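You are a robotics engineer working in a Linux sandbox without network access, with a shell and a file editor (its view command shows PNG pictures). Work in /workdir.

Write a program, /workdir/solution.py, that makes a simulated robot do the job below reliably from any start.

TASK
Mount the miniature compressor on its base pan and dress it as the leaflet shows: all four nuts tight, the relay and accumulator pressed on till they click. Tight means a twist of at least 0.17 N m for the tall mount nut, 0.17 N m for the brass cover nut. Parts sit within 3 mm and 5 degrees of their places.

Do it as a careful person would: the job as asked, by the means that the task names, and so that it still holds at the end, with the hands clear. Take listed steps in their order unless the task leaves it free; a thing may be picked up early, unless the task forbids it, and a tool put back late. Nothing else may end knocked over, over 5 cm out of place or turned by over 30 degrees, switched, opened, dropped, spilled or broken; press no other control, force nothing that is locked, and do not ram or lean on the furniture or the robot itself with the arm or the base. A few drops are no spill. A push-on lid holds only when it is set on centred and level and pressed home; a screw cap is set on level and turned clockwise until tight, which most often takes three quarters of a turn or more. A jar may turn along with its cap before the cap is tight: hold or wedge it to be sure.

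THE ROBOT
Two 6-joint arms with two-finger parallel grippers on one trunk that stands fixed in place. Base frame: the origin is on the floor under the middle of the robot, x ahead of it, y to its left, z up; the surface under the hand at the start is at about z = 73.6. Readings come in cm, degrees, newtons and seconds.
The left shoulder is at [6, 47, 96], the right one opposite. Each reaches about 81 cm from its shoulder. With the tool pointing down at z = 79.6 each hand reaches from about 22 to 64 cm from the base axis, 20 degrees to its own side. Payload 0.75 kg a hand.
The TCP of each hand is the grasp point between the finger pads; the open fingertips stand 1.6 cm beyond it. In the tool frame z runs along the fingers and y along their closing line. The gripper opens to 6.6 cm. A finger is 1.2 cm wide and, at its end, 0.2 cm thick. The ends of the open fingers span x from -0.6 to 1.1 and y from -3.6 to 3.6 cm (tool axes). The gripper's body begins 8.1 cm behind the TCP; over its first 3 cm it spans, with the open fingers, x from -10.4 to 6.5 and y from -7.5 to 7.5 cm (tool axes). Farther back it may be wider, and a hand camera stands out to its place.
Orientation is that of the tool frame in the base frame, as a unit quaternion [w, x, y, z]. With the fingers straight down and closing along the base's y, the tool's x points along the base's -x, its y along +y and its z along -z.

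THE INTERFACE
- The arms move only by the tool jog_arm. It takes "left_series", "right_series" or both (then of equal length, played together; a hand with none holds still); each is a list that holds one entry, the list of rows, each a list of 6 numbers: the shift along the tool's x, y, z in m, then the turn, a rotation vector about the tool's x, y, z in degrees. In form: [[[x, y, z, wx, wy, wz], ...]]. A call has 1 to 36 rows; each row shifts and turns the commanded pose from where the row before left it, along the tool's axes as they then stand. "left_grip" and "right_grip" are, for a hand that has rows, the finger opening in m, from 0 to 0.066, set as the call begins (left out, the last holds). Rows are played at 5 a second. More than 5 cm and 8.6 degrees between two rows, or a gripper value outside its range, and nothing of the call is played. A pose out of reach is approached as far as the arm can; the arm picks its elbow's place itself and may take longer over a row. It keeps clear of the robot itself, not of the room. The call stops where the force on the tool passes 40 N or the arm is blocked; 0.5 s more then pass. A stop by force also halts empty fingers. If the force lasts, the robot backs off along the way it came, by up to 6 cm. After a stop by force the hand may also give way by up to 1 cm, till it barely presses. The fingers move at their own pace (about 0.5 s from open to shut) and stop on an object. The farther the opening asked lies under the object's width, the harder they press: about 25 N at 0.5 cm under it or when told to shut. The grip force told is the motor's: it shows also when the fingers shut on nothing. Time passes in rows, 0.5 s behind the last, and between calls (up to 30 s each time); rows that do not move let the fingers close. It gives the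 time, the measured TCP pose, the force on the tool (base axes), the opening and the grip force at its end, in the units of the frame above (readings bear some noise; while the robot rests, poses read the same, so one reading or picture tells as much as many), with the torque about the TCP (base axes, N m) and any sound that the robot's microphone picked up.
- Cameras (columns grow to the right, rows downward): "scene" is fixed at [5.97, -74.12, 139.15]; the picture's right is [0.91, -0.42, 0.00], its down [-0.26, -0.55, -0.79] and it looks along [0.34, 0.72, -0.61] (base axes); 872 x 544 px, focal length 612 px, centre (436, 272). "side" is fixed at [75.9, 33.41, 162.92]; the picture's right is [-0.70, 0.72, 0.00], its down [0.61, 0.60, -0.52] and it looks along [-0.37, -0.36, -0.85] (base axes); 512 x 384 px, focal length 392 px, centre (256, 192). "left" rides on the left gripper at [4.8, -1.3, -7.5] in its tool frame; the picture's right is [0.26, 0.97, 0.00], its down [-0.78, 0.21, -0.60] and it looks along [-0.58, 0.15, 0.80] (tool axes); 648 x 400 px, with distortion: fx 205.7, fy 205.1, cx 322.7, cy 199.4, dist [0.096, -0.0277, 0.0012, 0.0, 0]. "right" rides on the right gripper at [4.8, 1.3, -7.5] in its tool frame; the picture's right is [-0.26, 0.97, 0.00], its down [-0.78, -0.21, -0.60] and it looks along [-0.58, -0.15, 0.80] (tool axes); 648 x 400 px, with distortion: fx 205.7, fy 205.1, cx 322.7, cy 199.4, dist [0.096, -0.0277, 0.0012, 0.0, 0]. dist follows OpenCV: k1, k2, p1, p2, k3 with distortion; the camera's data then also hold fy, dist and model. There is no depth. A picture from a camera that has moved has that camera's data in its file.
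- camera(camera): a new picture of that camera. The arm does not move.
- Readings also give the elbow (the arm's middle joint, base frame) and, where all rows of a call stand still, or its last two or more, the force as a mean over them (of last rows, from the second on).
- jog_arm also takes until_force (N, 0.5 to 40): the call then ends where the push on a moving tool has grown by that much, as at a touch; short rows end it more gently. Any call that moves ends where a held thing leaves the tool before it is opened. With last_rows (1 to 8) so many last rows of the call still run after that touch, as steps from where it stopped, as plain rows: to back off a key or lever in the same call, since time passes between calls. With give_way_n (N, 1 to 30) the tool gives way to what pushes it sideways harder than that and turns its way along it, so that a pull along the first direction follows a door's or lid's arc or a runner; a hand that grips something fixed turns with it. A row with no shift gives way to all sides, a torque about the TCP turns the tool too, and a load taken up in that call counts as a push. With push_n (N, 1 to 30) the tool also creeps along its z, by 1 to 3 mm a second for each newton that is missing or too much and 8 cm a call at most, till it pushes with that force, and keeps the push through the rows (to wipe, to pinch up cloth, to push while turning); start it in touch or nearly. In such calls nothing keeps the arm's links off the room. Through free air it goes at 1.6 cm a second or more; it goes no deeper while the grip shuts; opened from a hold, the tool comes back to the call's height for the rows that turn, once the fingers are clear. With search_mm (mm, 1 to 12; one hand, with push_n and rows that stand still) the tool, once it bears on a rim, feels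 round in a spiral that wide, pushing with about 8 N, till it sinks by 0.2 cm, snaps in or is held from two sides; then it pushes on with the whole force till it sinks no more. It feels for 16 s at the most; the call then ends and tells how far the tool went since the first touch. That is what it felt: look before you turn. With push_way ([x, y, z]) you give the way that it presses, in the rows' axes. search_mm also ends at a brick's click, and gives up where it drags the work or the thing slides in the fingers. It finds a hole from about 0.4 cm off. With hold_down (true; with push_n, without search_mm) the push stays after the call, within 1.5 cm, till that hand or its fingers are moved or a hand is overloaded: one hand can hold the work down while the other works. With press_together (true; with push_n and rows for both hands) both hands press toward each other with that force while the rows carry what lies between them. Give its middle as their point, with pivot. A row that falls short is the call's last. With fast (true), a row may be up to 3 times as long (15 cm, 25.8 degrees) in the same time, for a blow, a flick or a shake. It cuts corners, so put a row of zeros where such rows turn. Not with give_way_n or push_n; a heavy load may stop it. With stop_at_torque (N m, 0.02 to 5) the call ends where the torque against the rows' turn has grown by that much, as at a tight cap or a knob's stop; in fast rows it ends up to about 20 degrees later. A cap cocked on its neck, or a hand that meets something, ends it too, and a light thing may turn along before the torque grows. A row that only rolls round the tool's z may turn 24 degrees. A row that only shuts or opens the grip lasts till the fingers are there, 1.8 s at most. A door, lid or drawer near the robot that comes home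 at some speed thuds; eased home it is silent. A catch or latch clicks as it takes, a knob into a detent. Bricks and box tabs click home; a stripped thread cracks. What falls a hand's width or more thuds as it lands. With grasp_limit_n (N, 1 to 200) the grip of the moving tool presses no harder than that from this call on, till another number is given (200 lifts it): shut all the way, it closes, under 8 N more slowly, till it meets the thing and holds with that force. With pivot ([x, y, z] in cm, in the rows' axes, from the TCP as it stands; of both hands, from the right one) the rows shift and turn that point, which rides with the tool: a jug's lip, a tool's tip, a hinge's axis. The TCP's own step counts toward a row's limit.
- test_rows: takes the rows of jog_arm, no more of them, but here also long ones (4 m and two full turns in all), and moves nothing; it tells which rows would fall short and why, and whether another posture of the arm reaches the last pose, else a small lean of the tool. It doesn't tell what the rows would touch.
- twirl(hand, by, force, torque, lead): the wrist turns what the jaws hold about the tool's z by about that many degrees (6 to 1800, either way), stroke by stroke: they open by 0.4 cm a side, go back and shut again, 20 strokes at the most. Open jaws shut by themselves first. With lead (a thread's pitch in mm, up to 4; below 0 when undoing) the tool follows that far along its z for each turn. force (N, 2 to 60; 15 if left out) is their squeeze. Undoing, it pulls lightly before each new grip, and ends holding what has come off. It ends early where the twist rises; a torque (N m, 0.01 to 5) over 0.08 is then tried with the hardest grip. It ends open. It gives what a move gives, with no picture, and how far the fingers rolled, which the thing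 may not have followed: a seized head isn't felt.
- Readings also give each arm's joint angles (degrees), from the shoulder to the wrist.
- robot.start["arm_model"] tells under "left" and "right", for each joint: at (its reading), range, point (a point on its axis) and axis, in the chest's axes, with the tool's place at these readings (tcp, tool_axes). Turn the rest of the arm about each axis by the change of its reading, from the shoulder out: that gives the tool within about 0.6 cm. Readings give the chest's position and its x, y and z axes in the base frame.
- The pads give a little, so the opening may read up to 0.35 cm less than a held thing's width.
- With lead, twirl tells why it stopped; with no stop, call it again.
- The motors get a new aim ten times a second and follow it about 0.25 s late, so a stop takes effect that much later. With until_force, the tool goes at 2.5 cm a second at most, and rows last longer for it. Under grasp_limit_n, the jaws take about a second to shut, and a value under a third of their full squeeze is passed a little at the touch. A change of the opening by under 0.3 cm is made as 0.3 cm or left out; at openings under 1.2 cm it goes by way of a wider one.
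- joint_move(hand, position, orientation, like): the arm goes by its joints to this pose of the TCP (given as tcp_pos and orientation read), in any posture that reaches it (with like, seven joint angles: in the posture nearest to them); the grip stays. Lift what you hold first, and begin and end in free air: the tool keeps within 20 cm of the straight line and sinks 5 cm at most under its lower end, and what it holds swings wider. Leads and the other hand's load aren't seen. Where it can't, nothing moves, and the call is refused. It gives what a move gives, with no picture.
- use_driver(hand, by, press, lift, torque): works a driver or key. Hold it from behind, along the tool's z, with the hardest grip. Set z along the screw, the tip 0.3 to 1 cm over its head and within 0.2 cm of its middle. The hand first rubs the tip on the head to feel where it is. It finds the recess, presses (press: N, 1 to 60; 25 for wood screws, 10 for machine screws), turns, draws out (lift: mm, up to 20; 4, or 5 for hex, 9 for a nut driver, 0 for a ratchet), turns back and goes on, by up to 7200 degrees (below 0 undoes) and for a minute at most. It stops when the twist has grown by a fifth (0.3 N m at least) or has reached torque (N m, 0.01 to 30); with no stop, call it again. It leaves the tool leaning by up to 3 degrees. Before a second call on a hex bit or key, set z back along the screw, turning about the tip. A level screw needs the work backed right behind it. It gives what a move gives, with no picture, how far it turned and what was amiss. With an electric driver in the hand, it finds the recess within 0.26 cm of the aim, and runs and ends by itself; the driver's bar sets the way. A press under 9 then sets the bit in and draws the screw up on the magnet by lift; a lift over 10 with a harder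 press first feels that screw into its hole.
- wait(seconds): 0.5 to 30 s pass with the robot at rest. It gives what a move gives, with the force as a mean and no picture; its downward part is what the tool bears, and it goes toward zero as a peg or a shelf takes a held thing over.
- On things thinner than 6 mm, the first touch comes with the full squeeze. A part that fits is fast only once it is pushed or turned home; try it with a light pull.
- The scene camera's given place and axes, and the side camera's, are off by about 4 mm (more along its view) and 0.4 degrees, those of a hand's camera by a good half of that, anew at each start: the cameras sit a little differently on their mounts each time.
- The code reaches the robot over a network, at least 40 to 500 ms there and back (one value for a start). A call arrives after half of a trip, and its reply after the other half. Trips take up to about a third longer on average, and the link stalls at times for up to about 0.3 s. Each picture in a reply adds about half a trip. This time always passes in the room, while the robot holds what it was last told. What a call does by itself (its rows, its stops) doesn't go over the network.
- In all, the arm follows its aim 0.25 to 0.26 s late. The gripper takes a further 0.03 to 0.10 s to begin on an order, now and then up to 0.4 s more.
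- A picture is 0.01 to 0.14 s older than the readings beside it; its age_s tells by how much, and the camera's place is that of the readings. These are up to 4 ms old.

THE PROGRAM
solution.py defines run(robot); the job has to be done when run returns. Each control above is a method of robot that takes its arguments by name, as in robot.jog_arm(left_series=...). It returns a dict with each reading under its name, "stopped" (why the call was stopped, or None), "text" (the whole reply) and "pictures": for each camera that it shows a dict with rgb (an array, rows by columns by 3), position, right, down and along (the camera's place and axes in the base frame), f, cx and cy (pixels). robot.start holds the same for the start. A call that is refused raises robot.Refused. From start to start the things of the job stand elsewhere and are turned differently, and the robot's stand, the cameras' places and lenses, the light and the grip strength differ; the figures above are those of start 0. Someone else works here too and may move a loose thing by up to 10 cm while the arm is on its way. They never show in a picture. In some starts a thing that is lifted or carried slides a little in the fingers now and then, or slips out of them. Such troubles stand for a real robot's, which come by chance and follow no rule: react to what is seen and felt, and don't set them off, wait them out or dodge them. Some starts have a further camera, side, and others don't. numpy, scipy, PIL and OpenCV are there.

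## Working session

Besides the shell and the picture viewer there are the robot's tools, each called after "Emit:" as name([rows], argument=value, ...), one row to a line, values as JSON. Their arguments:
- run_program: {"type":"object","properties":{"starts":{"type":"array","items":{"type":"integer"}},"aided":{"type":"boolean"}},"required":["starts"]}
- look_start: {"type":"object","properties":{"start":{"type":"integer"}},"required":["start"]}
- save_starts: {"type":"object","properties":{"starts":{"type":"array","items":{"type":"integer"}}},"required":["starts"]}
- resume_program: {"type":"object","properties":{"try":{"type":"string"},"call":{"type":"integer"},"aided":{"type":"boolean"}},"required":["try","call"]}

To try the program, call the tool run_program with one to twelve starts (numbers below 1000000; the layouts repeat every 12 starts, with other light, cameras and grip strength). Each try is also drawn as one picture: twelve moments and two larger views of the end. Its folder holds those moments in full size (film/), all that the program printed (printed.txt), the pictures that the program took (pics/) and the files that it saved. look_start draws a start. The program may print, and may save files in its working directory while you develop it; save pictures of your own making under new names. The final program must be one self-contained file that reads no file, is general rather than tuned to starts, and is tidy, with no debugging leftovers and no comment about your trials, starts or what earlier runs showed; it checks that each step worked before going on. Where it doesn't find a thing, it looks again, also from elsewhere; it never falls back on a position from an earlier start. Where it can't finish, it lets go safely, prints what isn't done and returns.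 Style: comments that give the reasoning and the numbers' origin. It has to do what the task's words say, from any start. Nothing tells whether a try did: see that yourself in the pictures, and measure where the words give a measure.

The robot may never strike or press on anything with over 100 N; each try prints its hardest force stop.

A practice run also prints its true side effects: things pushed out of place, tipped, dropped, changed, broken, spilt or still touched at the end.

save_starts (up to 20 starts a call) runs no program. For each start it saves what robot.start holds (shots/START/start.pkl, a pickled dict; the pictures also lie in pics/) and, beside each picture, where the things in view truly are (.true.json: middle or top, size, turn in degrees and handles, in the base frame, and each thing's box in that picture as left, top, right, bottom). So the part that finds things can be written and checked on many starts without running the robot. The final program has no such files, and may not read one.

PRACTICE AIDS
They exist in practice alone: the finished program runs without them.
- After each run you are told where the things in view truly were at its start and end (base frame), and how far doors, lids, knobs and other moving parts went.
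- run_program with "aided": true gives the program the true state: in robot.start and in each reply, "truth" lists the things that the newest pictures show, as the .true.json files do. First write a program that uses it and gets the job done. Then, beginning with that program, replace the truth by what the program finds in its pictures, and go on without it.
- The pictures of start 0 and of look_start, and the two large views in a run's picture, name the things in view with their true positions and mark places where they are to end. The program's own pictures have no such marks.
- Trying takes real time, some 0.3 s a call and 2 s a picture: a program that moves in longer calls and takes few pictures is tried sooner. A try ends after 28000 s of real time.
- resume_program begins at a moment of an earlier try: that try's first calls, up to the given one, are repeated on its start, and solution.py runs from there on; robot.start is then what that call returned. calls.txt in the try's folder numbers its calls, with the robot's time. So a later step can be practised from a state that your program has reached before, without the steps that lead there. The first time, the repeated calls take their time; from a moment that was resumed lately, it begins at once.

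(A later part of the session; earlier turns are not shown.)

View /workdir/runs/032_start12/film.png

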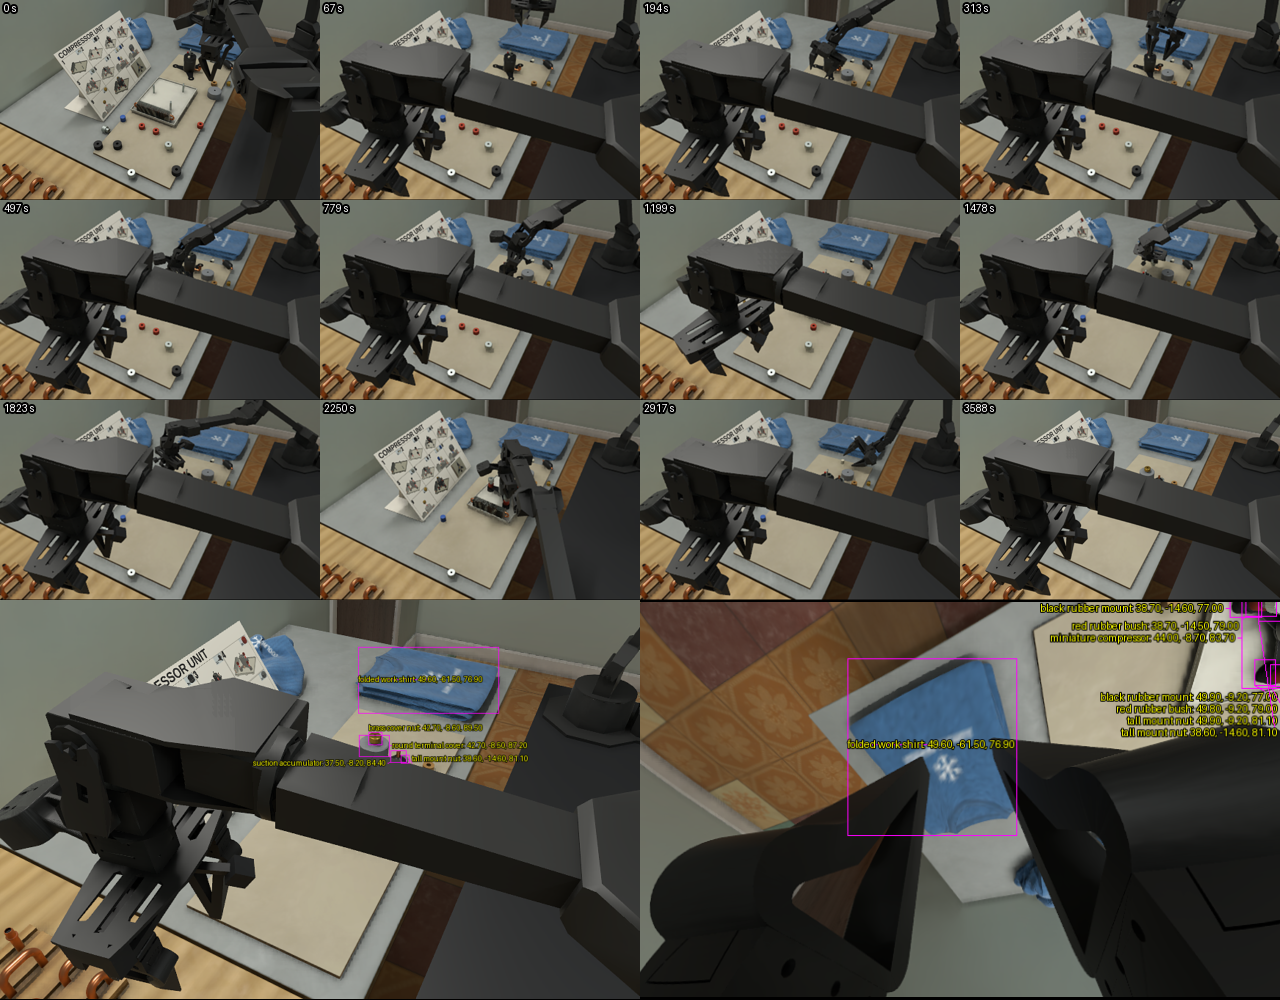

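```bash
cd /workdir; cat src/30_arm.py
```

```text
# ---------------------------------------------------------------------------------------------
# One arm: its readings, their calibration, and moves that allow for its soft joints.
# ---------------------------------------------------------------------------------------------

# The unknown errors of an arm, with the spread to be expected of each: joint zeros, sag of four
# joints under gravity, the base's shift and lean, the hand camera's turn and shift on its mount.
ERROR_SPREAD = np.array([3.0] * 6 + [0.3] * 4 + [0.3] * 3 + [0.2] * 2 + [0.25] * 3 + [0.3] * 3)
# Measured on the arms in free air: a joint's command leads its reading by its gravity load times
# the first figure, and by the second (friction) in the way it last moved.
GRAVITY_LEAD = np.array([0.0, -1.16, -0.5, -0.4, -0.2, 0.0])
FRICTION_LEAD = np.array([0.08, 0.88, 0.42, 0.12, 0.24, 0.12])
# N m per radian, from how the force readings grow with a joint's lag.
STIFFNESS = np.array([63.0, 260.0, 270.0, 80.0, 100.0, 9.0])
# A row may be 5 cm and 8.6 degrees long, a pure roll 24 degrees.
ROW_SHIFT, ROW_TURN, ROW_ROLL = 4.5, 8.2, 23.0
FULL_GRIP = 200    # the value that lifts the limit on the grip


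def gravity_loads(q):
    """The share of its greatest gravity load that each joint bears."""
    upper, fore, twist, pitch = np.radians([q[1] + 11, q[1] + q[2], q[3], q[4]])
    return np.array([0, 0.6 * (math.sin(upper) + math.sin(fore)), math.sin(fore),
                     -math.sin(pitch) * math.sin(fore) * math.sin(twist),
                     math.cos(pitch) * math.sin(fore) * math.cos(twist) + math.sin(pitch) * math.cos(fore), 0])


def row_count(A, B, shift=ROW_SHIFT, turn=ROW_TURN):
    D = inverse(A) @ B
    return max(1, math.ceil(norm(D[:3, 3]) / shift), math.ceil(norm(rotvec(D)) / turn))


def eased(count):
    """Shares of a way for count full rows, with shorter ones at the ends so that nothing swings."""
    steps = np.array([0.5] + [1.0] * (count - 1) + [0.4, 0.1])
    return np.cumsum(steps) / steps.sum()


class Arm:
    def __init__(self, robot, hand):
        self.robot, self.hand = robot, hand
        self.chain = Chain(hand, [6, -47 * MIRROR[hand], 96])
        self.mounts, self.clicked = [], False
        self.set_errors(np.zeros(len(ERROR_SPREAD)))
        self.note(robot.start)
        self.command = self.q.copy()
        self.command_known = False
        self.way, self.trim = np.zeros(6), np.zeros(6)
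        self.held, self.hold, self.depth_error = None, None, 0.0

    # Readings

    def note(self, reply):
        """The tool's pose is told more finely than the joint angles, so these are taken from it."""
        w, *xyz = reply[self.hand + "_orientation"]
        R = spatial.transform.Rotation.from_quat([*xyz, w]).as_matrix()
        flipped = reply[self.hand + "_joint angles"][5] < 0
        self.q = self.chain.solve(pose(R, reply[self.hand + "_tcp_pos"]), flipped, strict=False)
        self.opening = reply[self.hand + "_gripper_width"]
        self.force = np.array(reply[self.hand + "_force"], float)
        self.moment = np.array(reply[self.hand + "_moment"], float)
        self.clicked |= bool(re.search("heard.*(snap|click)", reply["text"]))
        self.stopped = bool(reply["stopped"]) or "out of reach" in reply["text"]

    def set_errors(self, errors):
        self.errors = errors
        shoulder = self.chain.shoulder
        self.base = pose(rot([*errors[13:15], 0]), shoulder + errors[10:13]) @ pose(None, -shoulder)
        self.mount_error = pose(rot(errors[15:18]), errors[18:21])

    def joint_errors(self, q):
        """What the joints truly stand beyond their readings q."""
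        return self.errors[:6] + gravity_loads(q) * [0, *self.errors[6:10], 0]

    def tool_at(self, q):
        return self.base @ self.chain.forward(q + self.joint_errors(q))

    def camera_at(self, q):
        return self.tool_at(q) @ self.mount @ self.mount_error

    @property
    def tool(self):
        return self.tool_at(self.q)

    @property
    def weight(self):
        return self.held.kind.weight if self.held else 0.0

    def joints_for(self, T, strict=True):
        """The readings at which the tool truly stands at T; None where it cannot."""
        q = self.chain.solve(inverse(self.base) @ T, strict=strict)
        return None if q is None else q - self.joint_errors(q - self.errors[:6])

    def jacobian(self, q, point):
        """How a point of the tool shifts (cm) and the tool turns with a degree of each joint."""
        T = self.chain.forward(q)
        moved = [self.chain.forward(q + step) for step in 1e-3 * np.eye(6)]
        return np.array([[*(apply(U, point) - apply(T, point)), *rotvec(U[:3, :3] @ T[:3, :3].T)] for U in moved]).T / 1e-3

    def lead_for(self, q, point, force, moment=(0, 0, 0)):
        """How far the joints' commands must lead for a point of the tool to exert a force."""
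        J = self.jacobian(q, point)
        return np.degrees((np.degrees(J[:3].T @ force) / 100 + J[3:].T @ moment) / STIFFNESS)

    def overreach(self, T):
        """How much too far out the tool is for the shoulder to raise the compressor. That joint's motor
        stalls with the middle of hand and load 53 cm from it; beyond, it can still hold and lower them."""
        return max(0.0, norm((apply(T, [0, 0, -6]) - self.chain.shoulder)[:2]) - 51.5)

    def holding(self, q):
        """The command that holds the arm at the readings q, with what it carries."""
        command = q + GRAVITY_LEAD * gravity_loads(q) + self.trim
        return command + self.lead_for(q, PAD, self.weight * UP) if self.weight else command

    def look(self):
        """A picture from this hand's camera."""
        picture = self.robot.camera(camera=self.hand)["pictures"][self.hand]
        u, _, vt = np.linalg.svd(np.column_stack([picture["right"], picture["down"], picture["along"]]))
        told = pose(u @ vt, picture["position"])
        if len(self.mounts) < 12:
            # Readings are rounded, so the camera's nominal mount is a mean over the first pictures.
            self.mounts.append(inverse(self.chain.forward(self.q)) @ told)
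            self.mount = np.mean(self.mounts, axis=0)
        return View(self, picture, told)

    # Moves

    def send(self, rows, opening=None, **options):
        """Play rows, in as many calls as it takes. It ends early where the robot stops a call."""
        if opening is not None:
            options[self.hand + "_grip"] = min(0.066, max(0.0, opening / 100))
        for first in range(0, len(rows), 36):
            self.note(self.robot.jog_arm(**{self.hand + "_series": [rows[first:first + 36]]}, **options))
            if self.stopped or "push_n" in options:
                stopped = self.stopped
                self.regain_command()
                self.stopped = stopped
                break

    def play(self, commands, **options):
        """Send joint commands as rows."""
        rows, T = [], self.chain.forward(self.command)
        for q in commands:
            start, end = T, self.chain.forward(q)
            count = row_count(start, end)
            for i in range(1, count + 1):
                before, T = T, between(start, end, i / count)
                step = inverse(before) @ T
                rows.append(np.concatenate([step[:3, 3] / 100, rotvec(step)]).round(7).tolist())
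        self.command = np.array(commands[-1])
        self.send(rows, **options)

    def roll(self, by, pace=ROW_ROLL, still=0, **options):
        """Turn about the tool's z, clockwise as the wrist sees it, and then keep still for some rows."""
        count = max(1, math.ceil(abs(by) / pace))
        self.command[5] += by * MIRROR[self.hand]
        self.send([[0.0] * 5 + [float(by / count)]] * count + [[0.0] * 6] * still, **options)

    def restate(self, q):
        """Rows are relative, so they carry any error in the command on; a joint move sets it anew."""
        T = self.chain.forward(q)
        x, y, z, w = spatial.transform.Rotation.from_matrix(T[:3, :3]).as_quat().tolist()
        self.command = np.array(q, float)
        try:
            self.note(self.robot.joint_move(hand=self.hand, position=T[:3, 3].tolist(), orientation=[w, x, y, z],
                                            like=np.insert(q, 2, 0.0).tolist()))
            self.command_known = not self.stopped
        except self.robot.Refused:
            self.command_known = False

    def regain_command(self):
        """Stay put. The robot moves the command by itself at a stop, in a push, and where it leads far."""
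        self.way[:] = 0
        self.restate(self.holding(self.q))

    def without_shoulder(self, q, last):
        """The joints that give q's height and lean without raising the shoulder, and so farther out."""
        T = self.tool_at(q)
        for shift in np.arange(0, 20, 0.05):
            q = self.joints_for(shifted(T, shift * unit((T[:3, 3] - self.chain.shoulder) * [1, 1, 0])), strict=False)
            if q[1] >= last[1]:
                break
        return q

    def follow(self, goals, free=True, **options):
        """Pass through these joint readings. Each joint's command leads by what gravity and
        friction take; part of what a move through free air still misses is added to the next."""
        last, commands = self.q, []
        for q in goals:
            if self.weight and q[1] < last[1] and self.overreach(self.tool_at(last)) > 1.2:
                q = self.without_shoulder(q, last)
            self.way = np.clip(self.way + (q - last) / 0.2, -1, 1)
            last = q
            commands.append(self.holding(q) + FRICTION_LEAD * (1 + self.weight / 16) * self.way)
        self.play(commands, **options)
        if free and not self.stopped:
            if not self.command_known or np.abs(last - self.q + self.trim).max() > 1.3:
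                log("   WATCHDOG", last - self.q, self.trim)
                self.restate(self.command)
            self.trim = np.clip(self.trim + 0.4 * (last - self.q), -1.2, 1.2)

    def glide(self, T, pace=1.0, start=None, **options):
        """Go straight to T, by pace cm a row."""
        start = self.tool if start is None else start
        shares = eased(row_count(start, T, pace, min(ROW_TURN, 5 * pace)))
        self.follow([self.joints_for(between(start, T, t), strict=False) for t in shares], **options)

    def lift(self, height):
        """Rise straight up. A load holds the soft joints back, so the aim goes on by what is missing."""
        start, aim = self.tool, 0.0
        while self.miss(start)[2] < height - 0.4 and aim < height + 2.5:
            before, aim = aim, aim + height - self.miss(start)[2]
            self.glide(shifted(start, aim * UP), 0.5, shifted(start, before * UP), free=False)
            if self.stopped:
                break

    def miss(self, T, point=PAD):
        return apply(self.tool, point) - apply(T, point)

    def nudge(self, shift, point):
        """A small level step, made by waist and wrist alone: shoulder and elbow stick."""
        J = self.jacobian(self.q, point) * np.array([[10, 10, 0, 1, 1, 1]]).T
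        change = np.zeros(6)
        change[[0, 3, 4, 5]] = np.linalg.lstsq(J[:, [0, 3, 4, 5]], [*(10 * shift[:2]), 0, 0, 0, 0], rcond=None)[0]
        self.trim += 0.5 * change
        self.play([self.command + change])

    def settle(self, T, point=PAD, within=0.06, within_height=0.2):
        """Correct in free air until the given point of the tool is where T has it. A move
        scatters by 0.7 mm sideways and 2 mm in height, so this takes a few tries. Returns
        whether it came near at least."""
        for _ in range(10):
            miss = self.miss(T, point)
            if self.borne() > 7:
                break
            if abs(miss[2]) > within_height:
                self.glide(T, 0.4)
            elif norm(miss[:2]) > within:
                self.nudge(-0.9 * miss, point)
            else:
                break
        return norm(self.miss(T, point)) < 0.3 + within_height

    def pause(self, rows=3, **options):
        self.send([[0.0] * 6] * rows, **options)

    def set_opening(self, opening):
        self.pause(4, opening=opening)

    def squeeze(self, force=FULL_GRIP):
        self.pause(4 if force == FULL_GRIP else 6, opening=0.0, grasp_limit_n=force)

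    # Moves in touch

    def rest(self, T=None, point=PAD, push=0.0):
        """Aim at T without a lead for friction, so that nothing creeps, and let a point of the tool
        press straight down. Merely aiming lower would also push sideways, as the joints give unevenly."""
        q = self.q if T is None else self.joints_for(T, strict=False)
        goal = self.holding(q) + self.lead_for(q, point, -push * UP)
        self.way[:] = 0
        self.play([self.command + share * (goal - self.command) for share in (0.4, 0.8, 1, 1)])

    def press(self, T, point, push):
        """Press down on what the tool touches, on the plumb line through T."""
        self.rest(shifted(T, self.miss(T, point)[2] * UP), point, push)

    def borne(self):
        """The force with which something bears the tool. Friction alone reads as up to 4 N."""
        return self.force[2] + self.weight

    def lower(self, T, point, lowest):
        """Sink along the plumb line through T till something bears the tool, or till it has passed
        the lowest height. Returns the height above T."""
        aim = self.miss(T, point)[2]
        while aim > lowest - 0.8 and self.miss(T, point)[2] > lowest and self.borne() < 5.5:
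            step = min(0.4, self.miss(T, point)[2] - lowest + 0.15)
            self.follow([self.joints_for(shifted(T, (aim - share * step) * UP), strict=False) for share in (0.4, 0.75, 1)], free=False)
            aim -= step
            log("    lower", aim, self.miss(T, point), self.force)
        return self.miss(T, point)[2]
```

```bash
cd /workdir; for s in 12 19 22 16; do echo == $s; ./lg 032_start$s | grep -B22 "MOUNTED protector" | sed -n '/above/,$p' | grep -v WATCH | cut -c1-200; done
```

```text
== 12
 above [0.04 0.07 1.2 ] TRUE [42.6, -10.0, 87.9] y94 t0
# 1454 j r 3 2976.70 [42.26, -9.64, 88.94] F [-2.5, -4.5, 1.0] w 1.57 26.90 
 lower 0.80 [-0.14 -0.09 0.54] [-2.5 -4.5 1. ]
# 1455 j r 3 2978.00 [42.36, -9.56, 88.76] F [1.7, 1.2, 4.4] w 1.57 27.10 
 lower 0.40 [-0.04 0.01 0.35] [1.7 1.2 4.4]
# 1456 j r 3 2979.30 [42.36, -9.55, 88.61] F [2.7, 2.7, 7.8] w 1.57 26.80 
 lower -0.00 [-0.04 0.02 0.2 ] [2.7 2.7 7.8]
 lowered [-0.04 0.02 0.2 ] [2.7 2.7 7.8] TRUE [42.5, -10.0, 86.9] y94 t0
# 1457 j r 4 2980.90 [42.35, -9.55, 88.62] F [1.1, 1.4, 2.2] w 1.57 27.00 
# 1458 j r 4 {'right_grip': 0.026} 2982.40 [42.33, -9.56, 88.62] F [0.4, -0.9, -1.8] w 2.66 0.00 
# 1459 j r 9 2984.90 [42.33, -9.6, 92.7] F [-0.1, 1.2, -3.2] w 2.66 0.00 
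 refit protector [-0.02 0.06 0.05] [ 0.46 -1.03 0.01] 0.60 39 snap138
MOUNTED protector [41.92 -9.93 86.75] TRUE [42.5, -10.0, 86.9] y94 t0
== 19
 above [-0.01 0.04 1.3 ] TRUE [48.8, -16.1, 87.9] y-59 t1
# 1305 j r 3 2585.20 [48.85, -16.96, 88.9] F [-1.2, 0.3, 1.0] w 1.56 28.20 
 lower 0.90 [-0.22 -0.04 0.84] [-1.2 0.3 1. ]
# 1306 j r 3 2586.50 [48.88, -17.05, 88.43] F [1.6, 1.4, 1.8] w 1.56 28.10 
 lower 0.50 [-0.2 -0.13 0.37] [1.6 1.4 1.8]
# 1307 j r 3 2587.80 [49.0, -16.99, 88.3] F [0.0, -0.1, 5.4] w 1.56 28.30 
 lower 0.10 [-0.07 -0.05 0.25] [ 0. -0.1 5.4]
# 1308 j r 3 2589.10 [49.0, -16.97, 88.24] F [-1.5, -0.6, 6.4] w 1.56 28.50 
 lower -0.30 [-0.06 -0.03 0.19] [-1.5 -0.6 6.4]
 lowered [-0.06 -0.03 0.19] [-1.5 -0.6 6.4] TRUE [48.8, -16.2, 86.8] y-59 t0
# 1309 j r 4 2590.50 [48.96, -16.99, 88.25] F [3.8, 3.1, 0.5] w 1.56 28.00 
# 1310 j r 4 {'right_grip': 0.026} 2593.00 [48.93, -16.98, 88.24] F [-3.4, -1.8, 0.2] w 2.55 0.00 
# 1311 j r 9 2595.50 [49.19, -17.98, 92.36] F [2.3, 1.3, -3.5] w 2.55 0.00 
 refit protector [-0.07 -0.02 0.18] [ 0.04 0.52 -0.01] 0.52 40 snap132
MOUNTED protector [ 49.11 -16.64 86.52] TRUE [48.7, -16.2, 86.8] y-59 t0
== 22
 above [0.16 0.05 1.17] TRUE [45.9, -11.5, 87.1] y2 t0
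# 1259 j r 3 2566.80 [45.79, -10.7, 87.89] F [0.5, -0.5, 0.6] w 1.56 25.70 
 lower 0.77 [-0.02 -0.09 0.64] [ 0.5 -0.5 0.6]
# 1260 j r 3 2567.90 [45.87, -10.66, 87.53] F [3.3, 1.7, 4.9] w 1.56 25.40 
 lower 0.37 [ 0.07 -0.04 0.27] [3.3 1.7 4.9]
# 1261 j r 3 2569.10 [45.87, -10.61, 87.39] F [1.7, 1.5, 8.0] w 1.56 26.00 
 lower -0.03 [0.07 0.01 0.13] [1.7 1.5 8. ]
 lowered [0.07 0.01 0.13] [1.7 1.5 8. ] TRUE [45.8, -11.6, 86.1] y2 t0
# 1262 j r 4 2570.50 [45.84, -10.62, 87.41] F [4.6, 3.4, -0.8] w 1.56 26.30 
# 1263 j r 4 {'right_grip': 0.026} 2572.30 [45.84, -10.62, 87.41] F [2.8, 2.3, 0.1] w 2.56 0.10 
# 1264 j r 9 2574.70 [45.78, -10.69, 91.42] F [1.7, 1.9, -2.3] w 2.56 0.10 
 refit protector [0.06 0.05 0.02] [ 0. -1.72 0. ] 0.49 38 snap133
MOUNTED protector [ 44.91 -11.55 85.97] TRUE [45.8, -11.6, 86.1] y2 t0
== 16
 above [-0.02 0.03 1.15] TRUE [49.3, -16.8, 87.9] y-122 t0
# 1163 j r 3 2343.50 [49.24, -16.63, 88.97] F [1.4, 1.2, 1.6] w 1.54 32.90 
 lower 0.75 [-0.14 0.1 0.73] [1.4 1.2 1.6]
# 1164 j r 3 2344.70 [49.36, -16.58, 88.73] F [0.4, -0.4, 1.7] w 1.54 33.30 
 lower 0.35 [-0.02 0.15 0.49] [ 0.4 -0.4 1.7]
# 1165 j r 3 2345.90 [49.42, -16.65, 88.63] F [0.8, -0.4, 10.5] w 1.54 33.30 
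 lower -0.05 [0.05 0.08 0.39] [ 0.8 -0.4 10.5]
 stuck [0.05 0.08 0.39] [ 0.8 -0.4 10.5] TRUE [49.4, -16.7, 87.1] y-121 t0
# 1166 j r 2 {'push_n': 9, 'search_mm': 2.5, 'push_way': [-0.002, -9.832e-05, 0.999]} 2362.70 [49.45, -16.68, 88.18] F [-2.9, -4.8, 4.5] w 1.54 32.30 | the right tool went since the first touch: [0.05
# 1167 joint_move r 0 2363.50 [49.44, -16.67, 88.19] F [-3.3, -2.5, -8.0] w 1.54 32.90 
 lowered [ 0.09 0.06 -0.05] [-3.3 -2.5 -8. ] TRUE [49.4, -16.8, 86.7] y-122 t1
# 1168 j r 4 2364.90 [49.46, -16.67, 88.18] F [3.3, 1.7, 0.1] w 1.54 33.10 
# 1169 j r 4 {'right_grip': 0.025} 2366.60 [49.5, -16.63, 88.18] F [4.6, 2.1, -0.1] w 2.55 0.10 
# 1170 j r 9 2368.90 [49.45, -16.59, 92.17] F [1.2, 0.3, -2.5] w 2.55 0.00 
 refit protector [-0. 0. 0.17] [ 0.42 -0.68 0. ] 0.57 39 snap122
MOUNTED protector [ 49.49 -17.06 86.54] TRUE [49.4, -16.8, 86.7] y-122 t1
```

```bash
cd /workdir; ./lg 032_start13 440 615 | grep -E "DRAW|drawn|PAN|TROUBLE|slid|MOUNTED|take miss" | cut -c1-200; ./lg 032_start13 572 586 | cut -c1-160;  ./lg 032_start13 0 445 | grep -E "DRAW|PAN|slid|MOUNTED|compressor" | cut -c1-200
```

```text
MOUNTED rubber mount [ 46.72 -15.83 76.96] TRUE [46.7, -15.4, 77.4] y-157 t0
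 take miss [ 0.01 -0.01 0.12]
 slid [-6.63 -5.59 0. ] [-7.07 -5.34 0.07] 0.00 [ 7.6 2. -8.5]
MOUNTED compressor [49.24 -9.09 77.97] TRUE [49.1, -8.6, 83.8] y-80 t0
DRAW right [-9.35 -3. 2.05] [10.29 9.19 -0.12] [4.18 2.33 0. ] -5.05 []
 take miss [ 0.24 -0.01 0.24]
 drawn [ 0.01 -0.01 0.26] [-0.3 -1.9 4.4] 0.30
PAN [-7.83 -4.12 0.03] [-0.08 -0.13 -0.96] -4.56
DRAW right [-9.35 -3. 2.05] [10.32 9.17 -0.09] [4.17 2.38 0. ] -4.71 []
TROUBLE the right hand does not get to its grip
DRAW right [-9.35 -3. 2.05] [10.29 9.16 -0.11] [4.17 2.36 0. ] -4.84 []
 take miss [0.18 0.02 0.18]
 drawn [ 0.06 -0.01 0.19] [-20.1 -21.4 17.4] 0.30
 drawn [0.2 2.03 0.24] [ 4.6 4.2 -1.1] 0.30
# 572 j r 17 1196.50 [42.55, -11.83, 85.7] F [3.7, 3.3, -2.0] w 6.55 0.00 | stops so far: 1, the hardest at 40 N
# 574 j r 23 1202.10 [45.07, -6.44, 88.22] F [-1.1, -1.2, 1.5] w 6.55 0.00 | stops so far: 1, the hardest at 40 N
# 576 j r 36 1210.20 [50.33, -12.7, 89.6] F [4.4, 3.4, 0.3] w 6.55 0.00 | stops so far: 1, the hardest at 40 N
# 577 j r 4 1211.50 [52.47, -11.07, 88.14] F [-1.6, 0.1, 1.3] w 6.55 0.00 | stops so far: 1, the hardest at 40 N
 WATCHDOG [-0.16 0.33 -1.14 -0.01 0.41 -0.14] [ 0.08 0.22 -0.46 -0.02 0.4 0.13]
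# 578 joint_move r 0 1212.40 [52.47, -11.07, 88.14] F [-7.3, -4.4, -0.8] w 6.55 0.00 stops so far: 1, the hardest at 40 N
 refit pan [0.04 0.01 0.02] [ 0.08 -0.1 -0.03] 0.54 509 snap52
# 580 j r 4 {'right_grip': 0.024} 1214.40 [52.54, -11.0, 88.14] F [-7.4, -5.1, -1.2] w 2.39 0.10 | stops so far: 1, the hardest at 40 N
# 581 j r 33 1221.60 [41.9, -13.87, 82.76] F [0.0, 0.9, 1.1] w 2.39 0.20 | stops so far: 1, the hardest at 40 N
# 582 j r 5 1223.20 [41.62, -13.11, 80.74] F [-1.6, -0.2, 2.2] w 2.39 0.10 | stops so far: 1, the hardest at 40 N
# 583 j r 8 1225.40 [41.74, -11.73, 78.69] F [-4.0, -2.3, 2.1] w 2.37 0.00 | stops so far: 1, the hardest at 40 N
# 584 j r 4 1226.80 [41.83, -11.66, 78.65] F [2.3, -1.0, 7.2] w 2.37 0.00 | stops so far: 1, the hardest at 40 N
# 585 j r 9 1229.20 [41.74, -13.92, 82.85] F [4.6, 2.9, -3.8] w 2.39 0.10 | stops so far: 1, the hardest at 40 N
TROUBLE the right hand does not get to its grip
DRAW right [-9.35 -3. 2.05] [10.29 9.16 -0.11] [4.17 2.36 0. ] -4.84 []
# 586 j r 21 1236.30 [50.31, -13.45, 88.0] F [0.4, -0.1, 2.4] w 2.39 0.10 | stops so far: 1, the hardest at 40 N
found compressor [ 3.9 -24.47 0.09] 0.50 164.35 0.57 6 tried 3 0.14
DRAW right [-9.35 -1. 2.05] [-10.67 -7.6 0.09] [-8.07 -3.46 -0. ] 3.27 ['brass nut', 'accumulator']
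PAN [-7.92 -4.02 -0.2 ] [-0.07 0.07 -0.4 ] 1.53
MOUNTED rubber mount [56.32 -7.87 76.94] TRUE [56.2, -7.4, 77.4] y83 t0
MOUNTED rubber mount [44.57 -3.53 77. ] TRUE [44.5, -3.1, 77.4] y146 t0
```

```bash
cd /workdir; ./lg 032_start13 510 522 | cut -c1-400; ./lg 032_start13 600 612 | cut -c1-330; ./lg 032_start13 696 704 | cut -c1-330;  grep -h "^PAN\|^DRAW" runs/032_start13/log.txt | cut -c1-100; cat runs/032_start13/film/../calls.txt | sed -n 516,520p | cut -c1-900
```

```text
# 511 j r 4 {'right_grip': 0.024} 1058.10 [45.18, -6.39, 88.52] F [3.6, 4.9, -1.4] w 2.44 0.10 
# 512 j r 35 1065.80 [41.66, -14.17, 82.87] F [1.6, -0.1, 2.2] w 2.44 0.00 
# 513 j r 5 1067.40 [41.56, -13.17, 80.82] F [-3.2, -2.3, 1.0] w 2.44 0.10 
# 514 j r 8 1069.60 [41.56, -11.97, 78.68] F [-3.0, -2.3, 4.1] w 2.44 0.00 
# 515 j r 3 1070.80 [41.64, -11.89, 78.65] F [-3.5, -3.6, 6.5] w 2.42 0.00 
# 516 j r 3 1072.00 [41.68, -11.85, 78.65] F [-5.6, -4.8, 7.6] w 2.39 0.10 
 take miss [ 0.24 -0.01 0.24]
# 517 j r 4 {'grasp_limit_n': 200, 'right_grip': 0.0} 1073.60 [41.46, -11.87, 78.67] F [-6.7, -8.1, 13.8] w 0.28 26.90 
# 518 j r 5 1075.60 [41.5, -11.85, 78.67] F [-1.7, -1.4, 4.3] w 0.30 27.00 stopped in row 5 (right hand): the force on the tool passed its limit at 40 N (the readings are from after the stop); the commanded pose is now the measured one | stops so far: 1, the hardest at 40 N | stopped in row 5 (right hand): the force on the tool passed its limit at 40 N (the readings are from after the stop); the c
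# 519 joint_move r 0 1076.40 [41.49, -11.85, 78.68] F [-0.3, -1.9, 4.4] w 0.30 26.70 stops so far: 1, the hardest at 40 N
 drawn [ 0.01 -0.01 0.26] [-0.3 -1.9 4.4] 0.30
# 520 j r 4 1077.80 [41.49, -11.85, 78.68] F [-0.3, -1.7, 5.1] w 0.30 27.40 | stops so far: 1, the hardest at 40 N
# 521 joint_move r 0 1078.60 [41.49, -11.85, 78.68] F [0.6, -0.3, 4.7] w 0.30 27.20 stops so far: 1, the hardest at 40 N
# 522 j r 4 {'right_grip': 0.024} 1080.60 [41.35, -11.83, 78.72] F [-2.1, -1.0, 2.2] w 2.37 0.10 | stops so far: 1, the hardest at 40 N
# 600 j r 8 1273.30 [41.53, -12.29, 78.28] F [-2.9, -3.9, 4.1] w 2.37 0.00 | stops so far: 1, the hardest at 40 N
# 601 j r 3 1274.50 [41.61, -12.21, 78.26] F [-2.8, -2.4, 4.5] w 2.35 0.00 | stops so far: 1, the hardest at 40 N
# 602 j r 3 1275.70 [41.61, -12.18, 78.26] F [-2.3, -2.7, 4.6] w 2.37 0.00 | stops so far: 1, the hardest at 40 N
# 603 j r 3 1276.90 [41.61, -12.17, 78.26] F [-1.1, -1.8, 5.6] w 2.37 0.00 | stops so far: 1, the hardest at 40 N
# 604 j r 3 1278.10 [41.61, -12.17, 78.26] F [-0.8, -1.7, 5.1] w 2.37 0.20 | stops so far: 1, the hardest at 40 N
# 605 j r 3 1279.30 [41.61, -12.18, 78.25] F [-0.8, -0.6, 8.3] w 2.39 0.10 | stops so far: 1, the hardest at 40 N
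 take miss [0.18 0.02 0.18]
# 606 j r 4 {'grasp_limit_n': 200, 'right_grip': 0.0} 1280.90 [41.44, -12.27, 78.28] F [-1.4, -3.1, 12.9] w 0.28 27.30 | stops so far: 1, the hardest at 40 N
# 607 j r 5 1282.50 [41.52, -12.2, 78.28] F [-20.1, -21.4, 17.4] w 0.30 26.60 | stops so far: 1, the hardest at 40 N
 drawn [ 0.06 -0.01 0.19] [-20.1 -21.4 17.4] 0.30
# 608 j r 5 1284.20 [41.65, -10.17, 78.33] F [9.0, 6.8, -2.1] w 0.30 26.70 stopped in row 5 (right hand): the force on the tool passed its limit at 42 N (the readings are from after the stop); the commanded pose is now the measured one | stops so far: 2, the hardest at 42 N | stopped in row 5 (right hand): the force on the tool 
# 609 joint_move r 0 1285.00 [41.64, -10.17, 78.34] F [4.6, 4.2, -1.1] w 0.30 27.10 stops so far: 2, the hardest at 42 N
 drawn [0.2 2.03 0.24] [ 4.6 4.2 -1.1] 0.30
# 610 j r 4 1286.50 [41.65, -10.17, 78.33] F [3.4, 2.3, 1.0] w 0.30 26.90 | stops so far: 2, the hardest at 42 N
# 611 joint_move r 0 1287.30 [41.65, -10.17, 78.33] F [4.6, 3.1, 1.5] w 0.30 27.10 stops so far: 2, the hardest at 42 N
# 612 j r 4 {'right_grip': 0.024} 1289.30 [41.21, -10.38, 78.38] F [-11.6, -11.2, 10.0] w 2.07 0.00 | stops so far: 2, the hardest at 42 N
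# 696 j r 34 1500.20 [42.3, -14.86, 82.83] F [0.1, -0.1, 1.7] w 2.44 0.00 | stops so far: 2, the hardest at 42 N
# 697 j r 5 1501.80 [42.24, -14.46, 80.59] F [0.0, 0.2, 1.7] w 2.44 0.10 | stops so far: 2, the hardest at 42 N
# 698 j r 8 1504.00 [42.28, -13.8, 78.27] F [-3.1, -1.8, 5.2] w 2.39 0.00 | stops so far: 2, the hardest at 42 N
# 699 j r 3 1505.30 [42.38, -13.7, 78.28] F [-6.2, -4.2, 8.0] w 2.37 0.00 | stops so far: 2, the hardest at 42 N
 take miss [0.25 0.03 0.28]
# 700 j r 4 {'grasp_limit_n': 200, 'right_grip': 0.0} 1506.90 [42.2, -13.71, 78.28] F [-7.3, -7.3, 14.9] w 0.30 27.40 | stops so far: 2, the hardest at 42 N
# 701 j r 5 1508.50 [42.27, -13.65, 78.3] F [-21.2, -20.4, 16.6] w 0.30 26.80 | stops so far: 2, the hardest at 42 N
 drawn [0.11 0.06 0.28] [-21.2 -20.4 16.6] 0.30
# 702 j r 5 1509.60 [42.27, -13.65, 78.32] F [0.2, -1.5, 6.5] w 0.30 26.90 stopped in row 3 (right hand): the force on the tool passed its limit at 42 N (the readings are from after the stop); the commanded pose is now the measured one | stops so far: 3, the hardest at 42 N | stopped in row 3 (right hand): the force on the tool 
# 703 joint_move r 0 1510.40 [42.27, -13.65, 78.32] F [0.7, -1.4, 4.9] w 0.30 26.70 stops so far: 3, the hardest at 42 N
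 drawn [0.1 0.05 0.3 ] [ 0.7 -1.4 4.9] 0.30
# 704 j r 4 1511.80 [42.26, -13.66, 78.33] F [-1.1, -1.7, -1.4] w 0.30 27.10 | stops so far: 3, the hardest at 42 N
DRAW right [-9.35 -1.    2.05] [-10.67  -7.6    0.09] [-8.07 -3.46 -0.  ] 3.27 ['brass nut', 'accumu
PAN [-7.92 -4.02 -0.2 ] [-0.07  0.07 -0.4 ] 1.53
DRAW right [-9.35 -3.    2.05] [10.29  9.19 -0.12] [4.18 2.33 0.  ] -5.05 []
PAN [-7.83 -4.12  0.03] [-0.08 -0.13 -0.96] -4.56
DRAW right [-9.35 -3.    2.05] [10.32  9.17 -0.09] [4.17 2.38 0.  ] -4.71 []
DRAW right [-9.35 -3.    2.05] [10.29  9.16 -0.11] [4.17 2.36 0.  ] -4.84 []
PAN [-7.43 -3.85 -0.14] [ 0.01 -0.1  -2.27] -4.90
DRAW right [-9.35 -5.    2.05] [8.2  7.48 0.09] [ 1.73  2.52 -0.  ] 0.91 ['accumulator']
PAN [-7.21 -3.81 -0.05] [-0.39 -0.03 -1.15] -5.24
DRAW right [-9.35 -5.    2.05] [7.81 8.39 0.  ] [2. 3. 0.] -1.18 []
PAN [-7.21 -3.78  0.03] [-0.17 -0.02 -1.08] -5.26
DRAW right [-9.35 -5.    2.05] [ 7.81  8.35 -0.07] [ 1.99  3.03 -0.  ] -0.90 []
PAN [-7.2  -3.75  0.04] [-0.09  0.01 -1.06] -5.29
DRAW right [-9.35 -5.    2.05] [ 7.8   8.33 -0.08] [ 1.98  3.04 -0.  ] -0.83 []
PAN [-7.2  -3.75  0.03] [-0.07 -0.01 -1.13] -5.28
DRAW right [-9.35 -5.    2.05] [ 7.8   8.32 -0.07] [ 1.98  3.03 -0.  ] -0.94 []
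PAN [-7.2  -3.73  0.04] [-0.07  0.04 -1.15] -5.29
DRAW right [-9.35 -5.    2.05] [ 7.81  8.3  -0.09] [ 1.98  3.04 -0.  ] -0.89 []
PAN [-7.17 -3.71  0.04] [-0.05 -0.07 -1.14] -5.31
DRAW right [-9.35 -5.    2.05] [ 7.78  8.28 -0.08] [ 1.98  3.04 -0.  ] -0.89 []
PAN [-7.17 -3.71  0.04] [-0.09 -0.06 -1.22] -5.32
DRAW right [-9.35 -5.    2.05] [ 7.78  8.28 -0.08] [ 1.99  3.03 -0.  ] -1.06 []
PAN [-7.15 -3.69  0.05] [-0.05 -0.05 -1.22] -5.34
DRAW right [-9.35 -5.    2.05] [ 7.77  8.25 -0.09] [ 1.98  3.03 -0.  ] -1.02 []
PAN [-7.14 -3.67  0.04] [-0.03 -0.   -1.28] -5.35
DRAW right [-9.35 -5.    2.05] [ 7.76  8.24 -0.08] [ 1.99  3.03 -0.  ] -1.11 []
PAN [-7.11 -3.66  0.03] [-0.05 -0.   -1.32] -5.38
DRAW right [-9.35 -5.    2.05] [ 7.74  8.22 -0.07] [ 1.99  3.02 -0.  ] -1.21 []
PAN [-7.11 -3.64  0.03] [-0.02 -0.02 -1.29] -5.39
516 1072.0 s jog_arm
517 1073.6 s jog_arm
518 1075.6 s jog_arm
519 1076.4 s joint_move
520 1077.8 s jog_arm
```

```bash
cd /workdir; for s in 13 14 18 23 22; do echo == $s; ./lg 032_start$s 0 400 | grep -E "DRAW|drawn|^PAN" | cut -c1-150; done
```

```text
== 13
DRAW right [-9.35 -1. 2.05] [-10.67 -7.6 0.09] [-8.07 -3.46 -0. ] 3.27 ['brass nut', 'accumulator']
 drawn [-0.53 -0.54 0.22] [17.2 13.9 -2.4] 0.30
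 drawn [-1.81 -1.78 0.24] [17.8 13.6 -2.8] 0.30
 drawn [-3.03 -2.81 0.22] [17.4 12.4 -2.4] 0.30
 drawn [-4.23 -3.66 0.24] [17.4 11.4 -1.9] 0.28
 drawn [-5.46 -4.53 0.25] [17.7 10.4 -1.1] 0.28
 drawn [-6.61 -5.3 0.27] [17.8 10.7 0.7] 0.28
 drawn [-7.88 -6.1 0.25] [17.6 10.4 0.8] 0.28
 drawn [-9.23 -6.95 0.29] [18.7 10.3 -0.6] 0.28
 drawn [-10.57 -7.76 0.3 ] [16.6 9.2 0.4] 0.28
PAN [-7.92 -4.02 -0.2 ] [-0.07 0.07 -0.4 ] 1.53
== 14
DRAW right [-9.35 -3. 2.05] [-11.14 -6.96 0.03] [-7.89 -4.36 0. ] -2.22 ['brass nut']
 drawn [-0.47 -0.34 0.02] [16.8 12.8 -4. ] 0.27
 drawn [-1.91 -1.55 0.06] [17.1 10.3 -3.9] 0.27
 drawn [-3.23 -2.44 0.09] [15.6 10.7 -4.5] 0.27
 drawn [-4.45 -3.23 0.06] [15.2 9.4 -2.5] 0.27
 drawn [-5.65 -3.92 0.04] [16.7 10.2 -0.3] 0.27
 drawn [-6.96 -4.76 0.05] [15.9 10.5 0.2] 0.27
 drawn [-8.43 -5.64 0.03] [16.9 9. -0.1] 0.27
 drawn [-9.65 -6.31 0.02] [16.9 10. -0.8] 0.27
 drawn [-11.04 -7.04 0.02] [15.3 9.3 0.3] 0.27
PAN [-7.82 -3.97 0.1 ] [-0.07 -0.05 -1.11] 1.12
== 18
DRAW right [ 6.2 -1.5 4.5] [-3.04 -1.28 0.03] [ 1.38 1.1 -0. ] -10.48 ['relay', 'tall nut']
PAN [ 3.93 1.52 -0.02] [-0.02 -0.02 0. ] -1.98
DRAW left [-9.35 3. 2.05] [-4.71 2.86 0.05] [-1.38 3.01 0. ] -6.21 []
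 drawn [-0.29 0.66 0.08] [ 13. -15.1 -2.3] 0.30
 drawn [-1.12 1.87 0.06] [ 13.6 -14.9 -2.3] 0.32
 drawn [-2.15 2.87 0.06] [14. -9.8 -2. ] 0.35
 drawn [-3.24 3.64 0.06] [ 16. -11.3 -2.8] 0.35
 drawn [-3.42 3.73 0.07] [16.4 -7.3 -0.8] 0.35
 drawn [-4.15 3.62 0.07] [11.5 -1.2 -0.9] 0.35
PAN [-0.86 4.08 -0.01] [ 0.14 -0.14 -5.3 ] 0.37
== 23
DRAW right [-4.6 -7.74 4.5 ] [-8.27 -7.8 0.06] [-3.91 -5.71 0. ] -17.18 ['brass nut', 'accumulator', 'protector']
PAN [ 3.92 1.55 -0.07] [-0.02 -0.04 0.05] -8.71
DRAW right [-4.6 -7.74 4.5 ] [-9.73 -6.1 0.06] [-4.4 -4.32 0. ] -22.27 []
 drawn [-0.93 -0.57 0.04] [16.5 9.8 -2.2] 0.76
 drawn [-2.37 -1.5 -0.08] [14.8 9.5 -1.5] 0.76
 drawn [-3.62 -2.2 -0.13] [14.4 9.1 -3.2] 0.76
 drawn [-4.95 -2.83 -0.19] [13.7 9.4 -3.5] 0.76
 drawn [-6.4 -3.68 -0.21] [13.7 9.3 -4.2] 0.76
 drawn [-7.47 -4.32 -0.21] [12.4 9.9 -5. ] 0.76
 drawn [-8.62 -5.07 -0.22] [12.5 10.8 -5.7] 0.76
 drawn [-9.72 -6.53 -0.87] [-2.7 -1.2 0.5] 0.00
PAN [-3.22 -2.98 -0. ] [ -0.01 0.07 -21.72] -0.08
DRAW right [-9.35 -1. 2.05] [-3.9 -4.09 -0. ] [-7.7 -4.41 -0. ] -11.85 ['accumulator']
 drawn [-0.44 -0.67 0.08] [13.9 13.7 -3.3] 0.28
 drawn [-1.55 -1.85 0.05] [14.7 13. -3. ] 0.28
 drawn [-2.79 -3.09 0.06] [14.4 12.1 -2.6] 0.31
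 drawn [-3.68 -3.98 0.06] [14.1 12.8 -3.6] 0.31
PAN [-7.64 -5.44 -0.03] [ -0. -0.02 -18.96] 1.94
== 22
DRAW right [-4.6 -7.74 4.5 ] [-3.54 -2.81 0.08] [ 1.45 -2.29 -0. ] -3.53 ['compressor', 'accumulator', 'protector']
 drawn [-0.46 -0.34 -0.16] [12.3 10.3 -4.6] 0.75
 drawn [-1.62 -1.23 -0.14] [12.2 11.2 -5.8] 0.75
 drawn [-2.55 -2.01 -0.14] [11.8 11.9 -6.1] 0.75
 drawn [-3.26 -2.62 -0.12] [13.5 11.7 0.4] 0.75
 drawn [-3.46 -2.78 -0.12] [12.7 11.5 -0.6] 0.75
PAN [ 1.55 -2.14 0.05] [-0.03 -0.15 -3.79] 0.97
```

```bash
cd /workdir; cat src/20_gripper.py | head -60; ./lg 032_start14 1140 1420 | grep -E "LEG|TROUBLE|INSPECT|MOUNTED" | cut -c1-190
```

```text
# ---------------------------------------------------------------------------------------------
# Convex bodies, and the gripper as a set of them.
# ---------------------------------------------------------------------------------------------

class Solid:
    """A convex body: its corners, and its faces as rows (outward normal, offset)."""

    def __init__(self, corners, faces=None):
        self.corners = np.asarray(corners, float)
        if faces is None:
            faces = np.unique(spatial.ConvexHull(self.corners).equations.round(4), axis=0)
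        self.faces = faces

    def middle(self):
        return self.corners.mean(0)

    def radius(self):
        return np.linalg.norm(self.corners - self.middle, axis=1).max()

    def at(self, T):
        return Solid(apply(T, self.corners), self.faces @ inverse(T))


def slab(xs, ys, zs):
    return list(itertools.product(xs, ys, zs))


def ring(radius, z, count=12, centre=(0, 0)):
    a = np.arange(count) * (2 * math.pi / count)
    return np.column_stack([centre[0] + radius * np.cos(a), centre[1] + radius * np.sin(a), np.full(count, z)])


def stacked(solids):
    """The faces of several solids in one array, and the row at which each solid begins."""
    return np.vstack([s.faces for s in solids]), np.cumsum([0] + [len(s.faces) for s in solids[:-1]])


def distances(solids, points):
    """For each solid, about how far the nearest of the points is from it."""
    faces, firsts = stacked(solids)
    return np.maximum.reduceat(faces[:, :3] @ points.T + faces[:, 3:], firsts).min(1, initial=20)


FULLY_OPEN = 6.6
FINGERTIP = 1.6
PAD = np.array([0.32, 0.0, 1.15])    # where the fingers take hold, in the tool frame


@functools.lru_cache(maxsize=None)
def gripper_solids(opening_mm):
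    """The gripper in the tool frame, fingers first. The sizes are the robot's data, filled in
    from pictures of one hand taken by the other."""
    solids = []
    for side in (-1, 1):
        def across(*ys):
            return [side * (opening_mm / 20 + y) for y in ys]
        solids.append(Solid(slab((-0.2, 0.85), across(0, 0.2), [FINGERTIP])
                            + slab((-2.75, 2.85), across(0.5, 3.05), (-4.8, -7.3))))
MOUNTED accumulator [ 41. -15.05 84.52] TRUE [40.6, -15.1, 84.5] y62 t0
INSPECT protector [ 39.36 -31.98 75.11] [ 0.07 0.1 -0.07] 176.33 0.54 40.55 snap128 TRUE [38.9, -32.0, 75.1] y-85 t0
TROUBLE the fingers cannot get at the protector
INSPECT protector [ 39.34 -31.92 75.06] [-0.02 0.05 -0.05] 1.68 0.55 44.34 snap129 TRUE [38.9, -32.0, 75.1] y-85 t0
LEG protector [ 39.34 -31.92 75.06] right [ 0. 0. -1.] goal [ 46.23 -16.07 86.9 ] [ 0. -0. 1.] cpu 69.95
MOUNTED protector [ 46.28 -16.07 86.8 ] TRUE [46.0, -16.1, 86.8] y-17 t0
INSPECT relay [45.1 32.99 75.23] [-0.09 -0.06 0.03] 179.28 0.61 69.21 snap136 TRUE [45.0, 32.9, 75.1] y-18 t180
LEG relay [45.1 32.99 75.23] left [0. 0. 1.] stop [38.51 23.27 76.13] [-0. 0. -1.] cpu 75.23
INSPECT relay [38.34 23.36 76.08] [0. 0.03 0. ] 179.68 0.61 77.44 snap139 TRUE [38.2, 23.3, 76.0] y-29 t180
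LEG relay [38.34 23.36 76.08] left [0. 0. 1.] stop [38.51 23.27 76.13] [-0. 0. -1.] cpu 80.32
INSPECT relay [38.47 23.29 76.08] [-0.02 -0. 0.02] 179.91 0.63 82.23 snap142 TRUE [38.3, 23.2, 76.0] y-33 t180
LEG relay [38.47 23.29 76.08] left [0. 0. 1.] stop [38.51 23.27 76.13] [-0. 0. -1.] cpu 85.38
INSPECT relay [38.19 23.46 76.08] [-0.17 0.07 0.03] 179.64 0.65 82.05 snap145 TRUE [38.1, 23.4, 76.0] y-38 t180
LEG relay [38.19 23.46 76.08] left [0. 0. 1.] stop [38.51 23.27 76.13] [-0. 0. -1.] cpu 90.53
INSPECT relay [38.6 23.28 76.1 ] [-0.02 -0.01 0.02] 179.06 0.62 76.53 snap148 TRUE [38.5, 23.2, 76.0] y-43 t180
LEG relay [38.6 23.28 76.1 ] left [0. 0. 1.] stop [38.51 23.27 76.13] [-0. 0. -1.] cpu 95.79
INSPECT relay [38.33 23.35 76.09] [-0.01 0.01 -0.03] 179.53 0.66 82.97 snap151 TRUE [38.2, 23.3, 76.0] y-45 t180
LEG relay [38.33 23.35 76.09] left [0. 0. 1.] stop [38.51 23.27 76.13] [-0. 0. -1.] cpu 100.87
INSPECT relay [38.28 23.33 76.09] [-0.1 0.02 0.04] 179.62 0.64 78.93 snap154 TRUE [38.2, 23.3, 76.0] y-52 t180
LEG relay [38.28 23.33 76.09] left [0. 0. 1.] stop [38.51 23.27 76.13] [-0. 0. -1.] cpu 106.26
INSPECT relay [38.65 23.18 76.08] [-0.01 0.02 0.01] 179.89 0.64 85.34 snap157 TRUE [38.5, 23.1, 76.0] y-49 t180
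LEG relay [38.65 23.18 76.08] left [0. 0. 1.] stop [38.51 23.27 76.13] [-0. 0. -1.] cpu 111.54
TROUBLE the relay does not get nearer to its place
```

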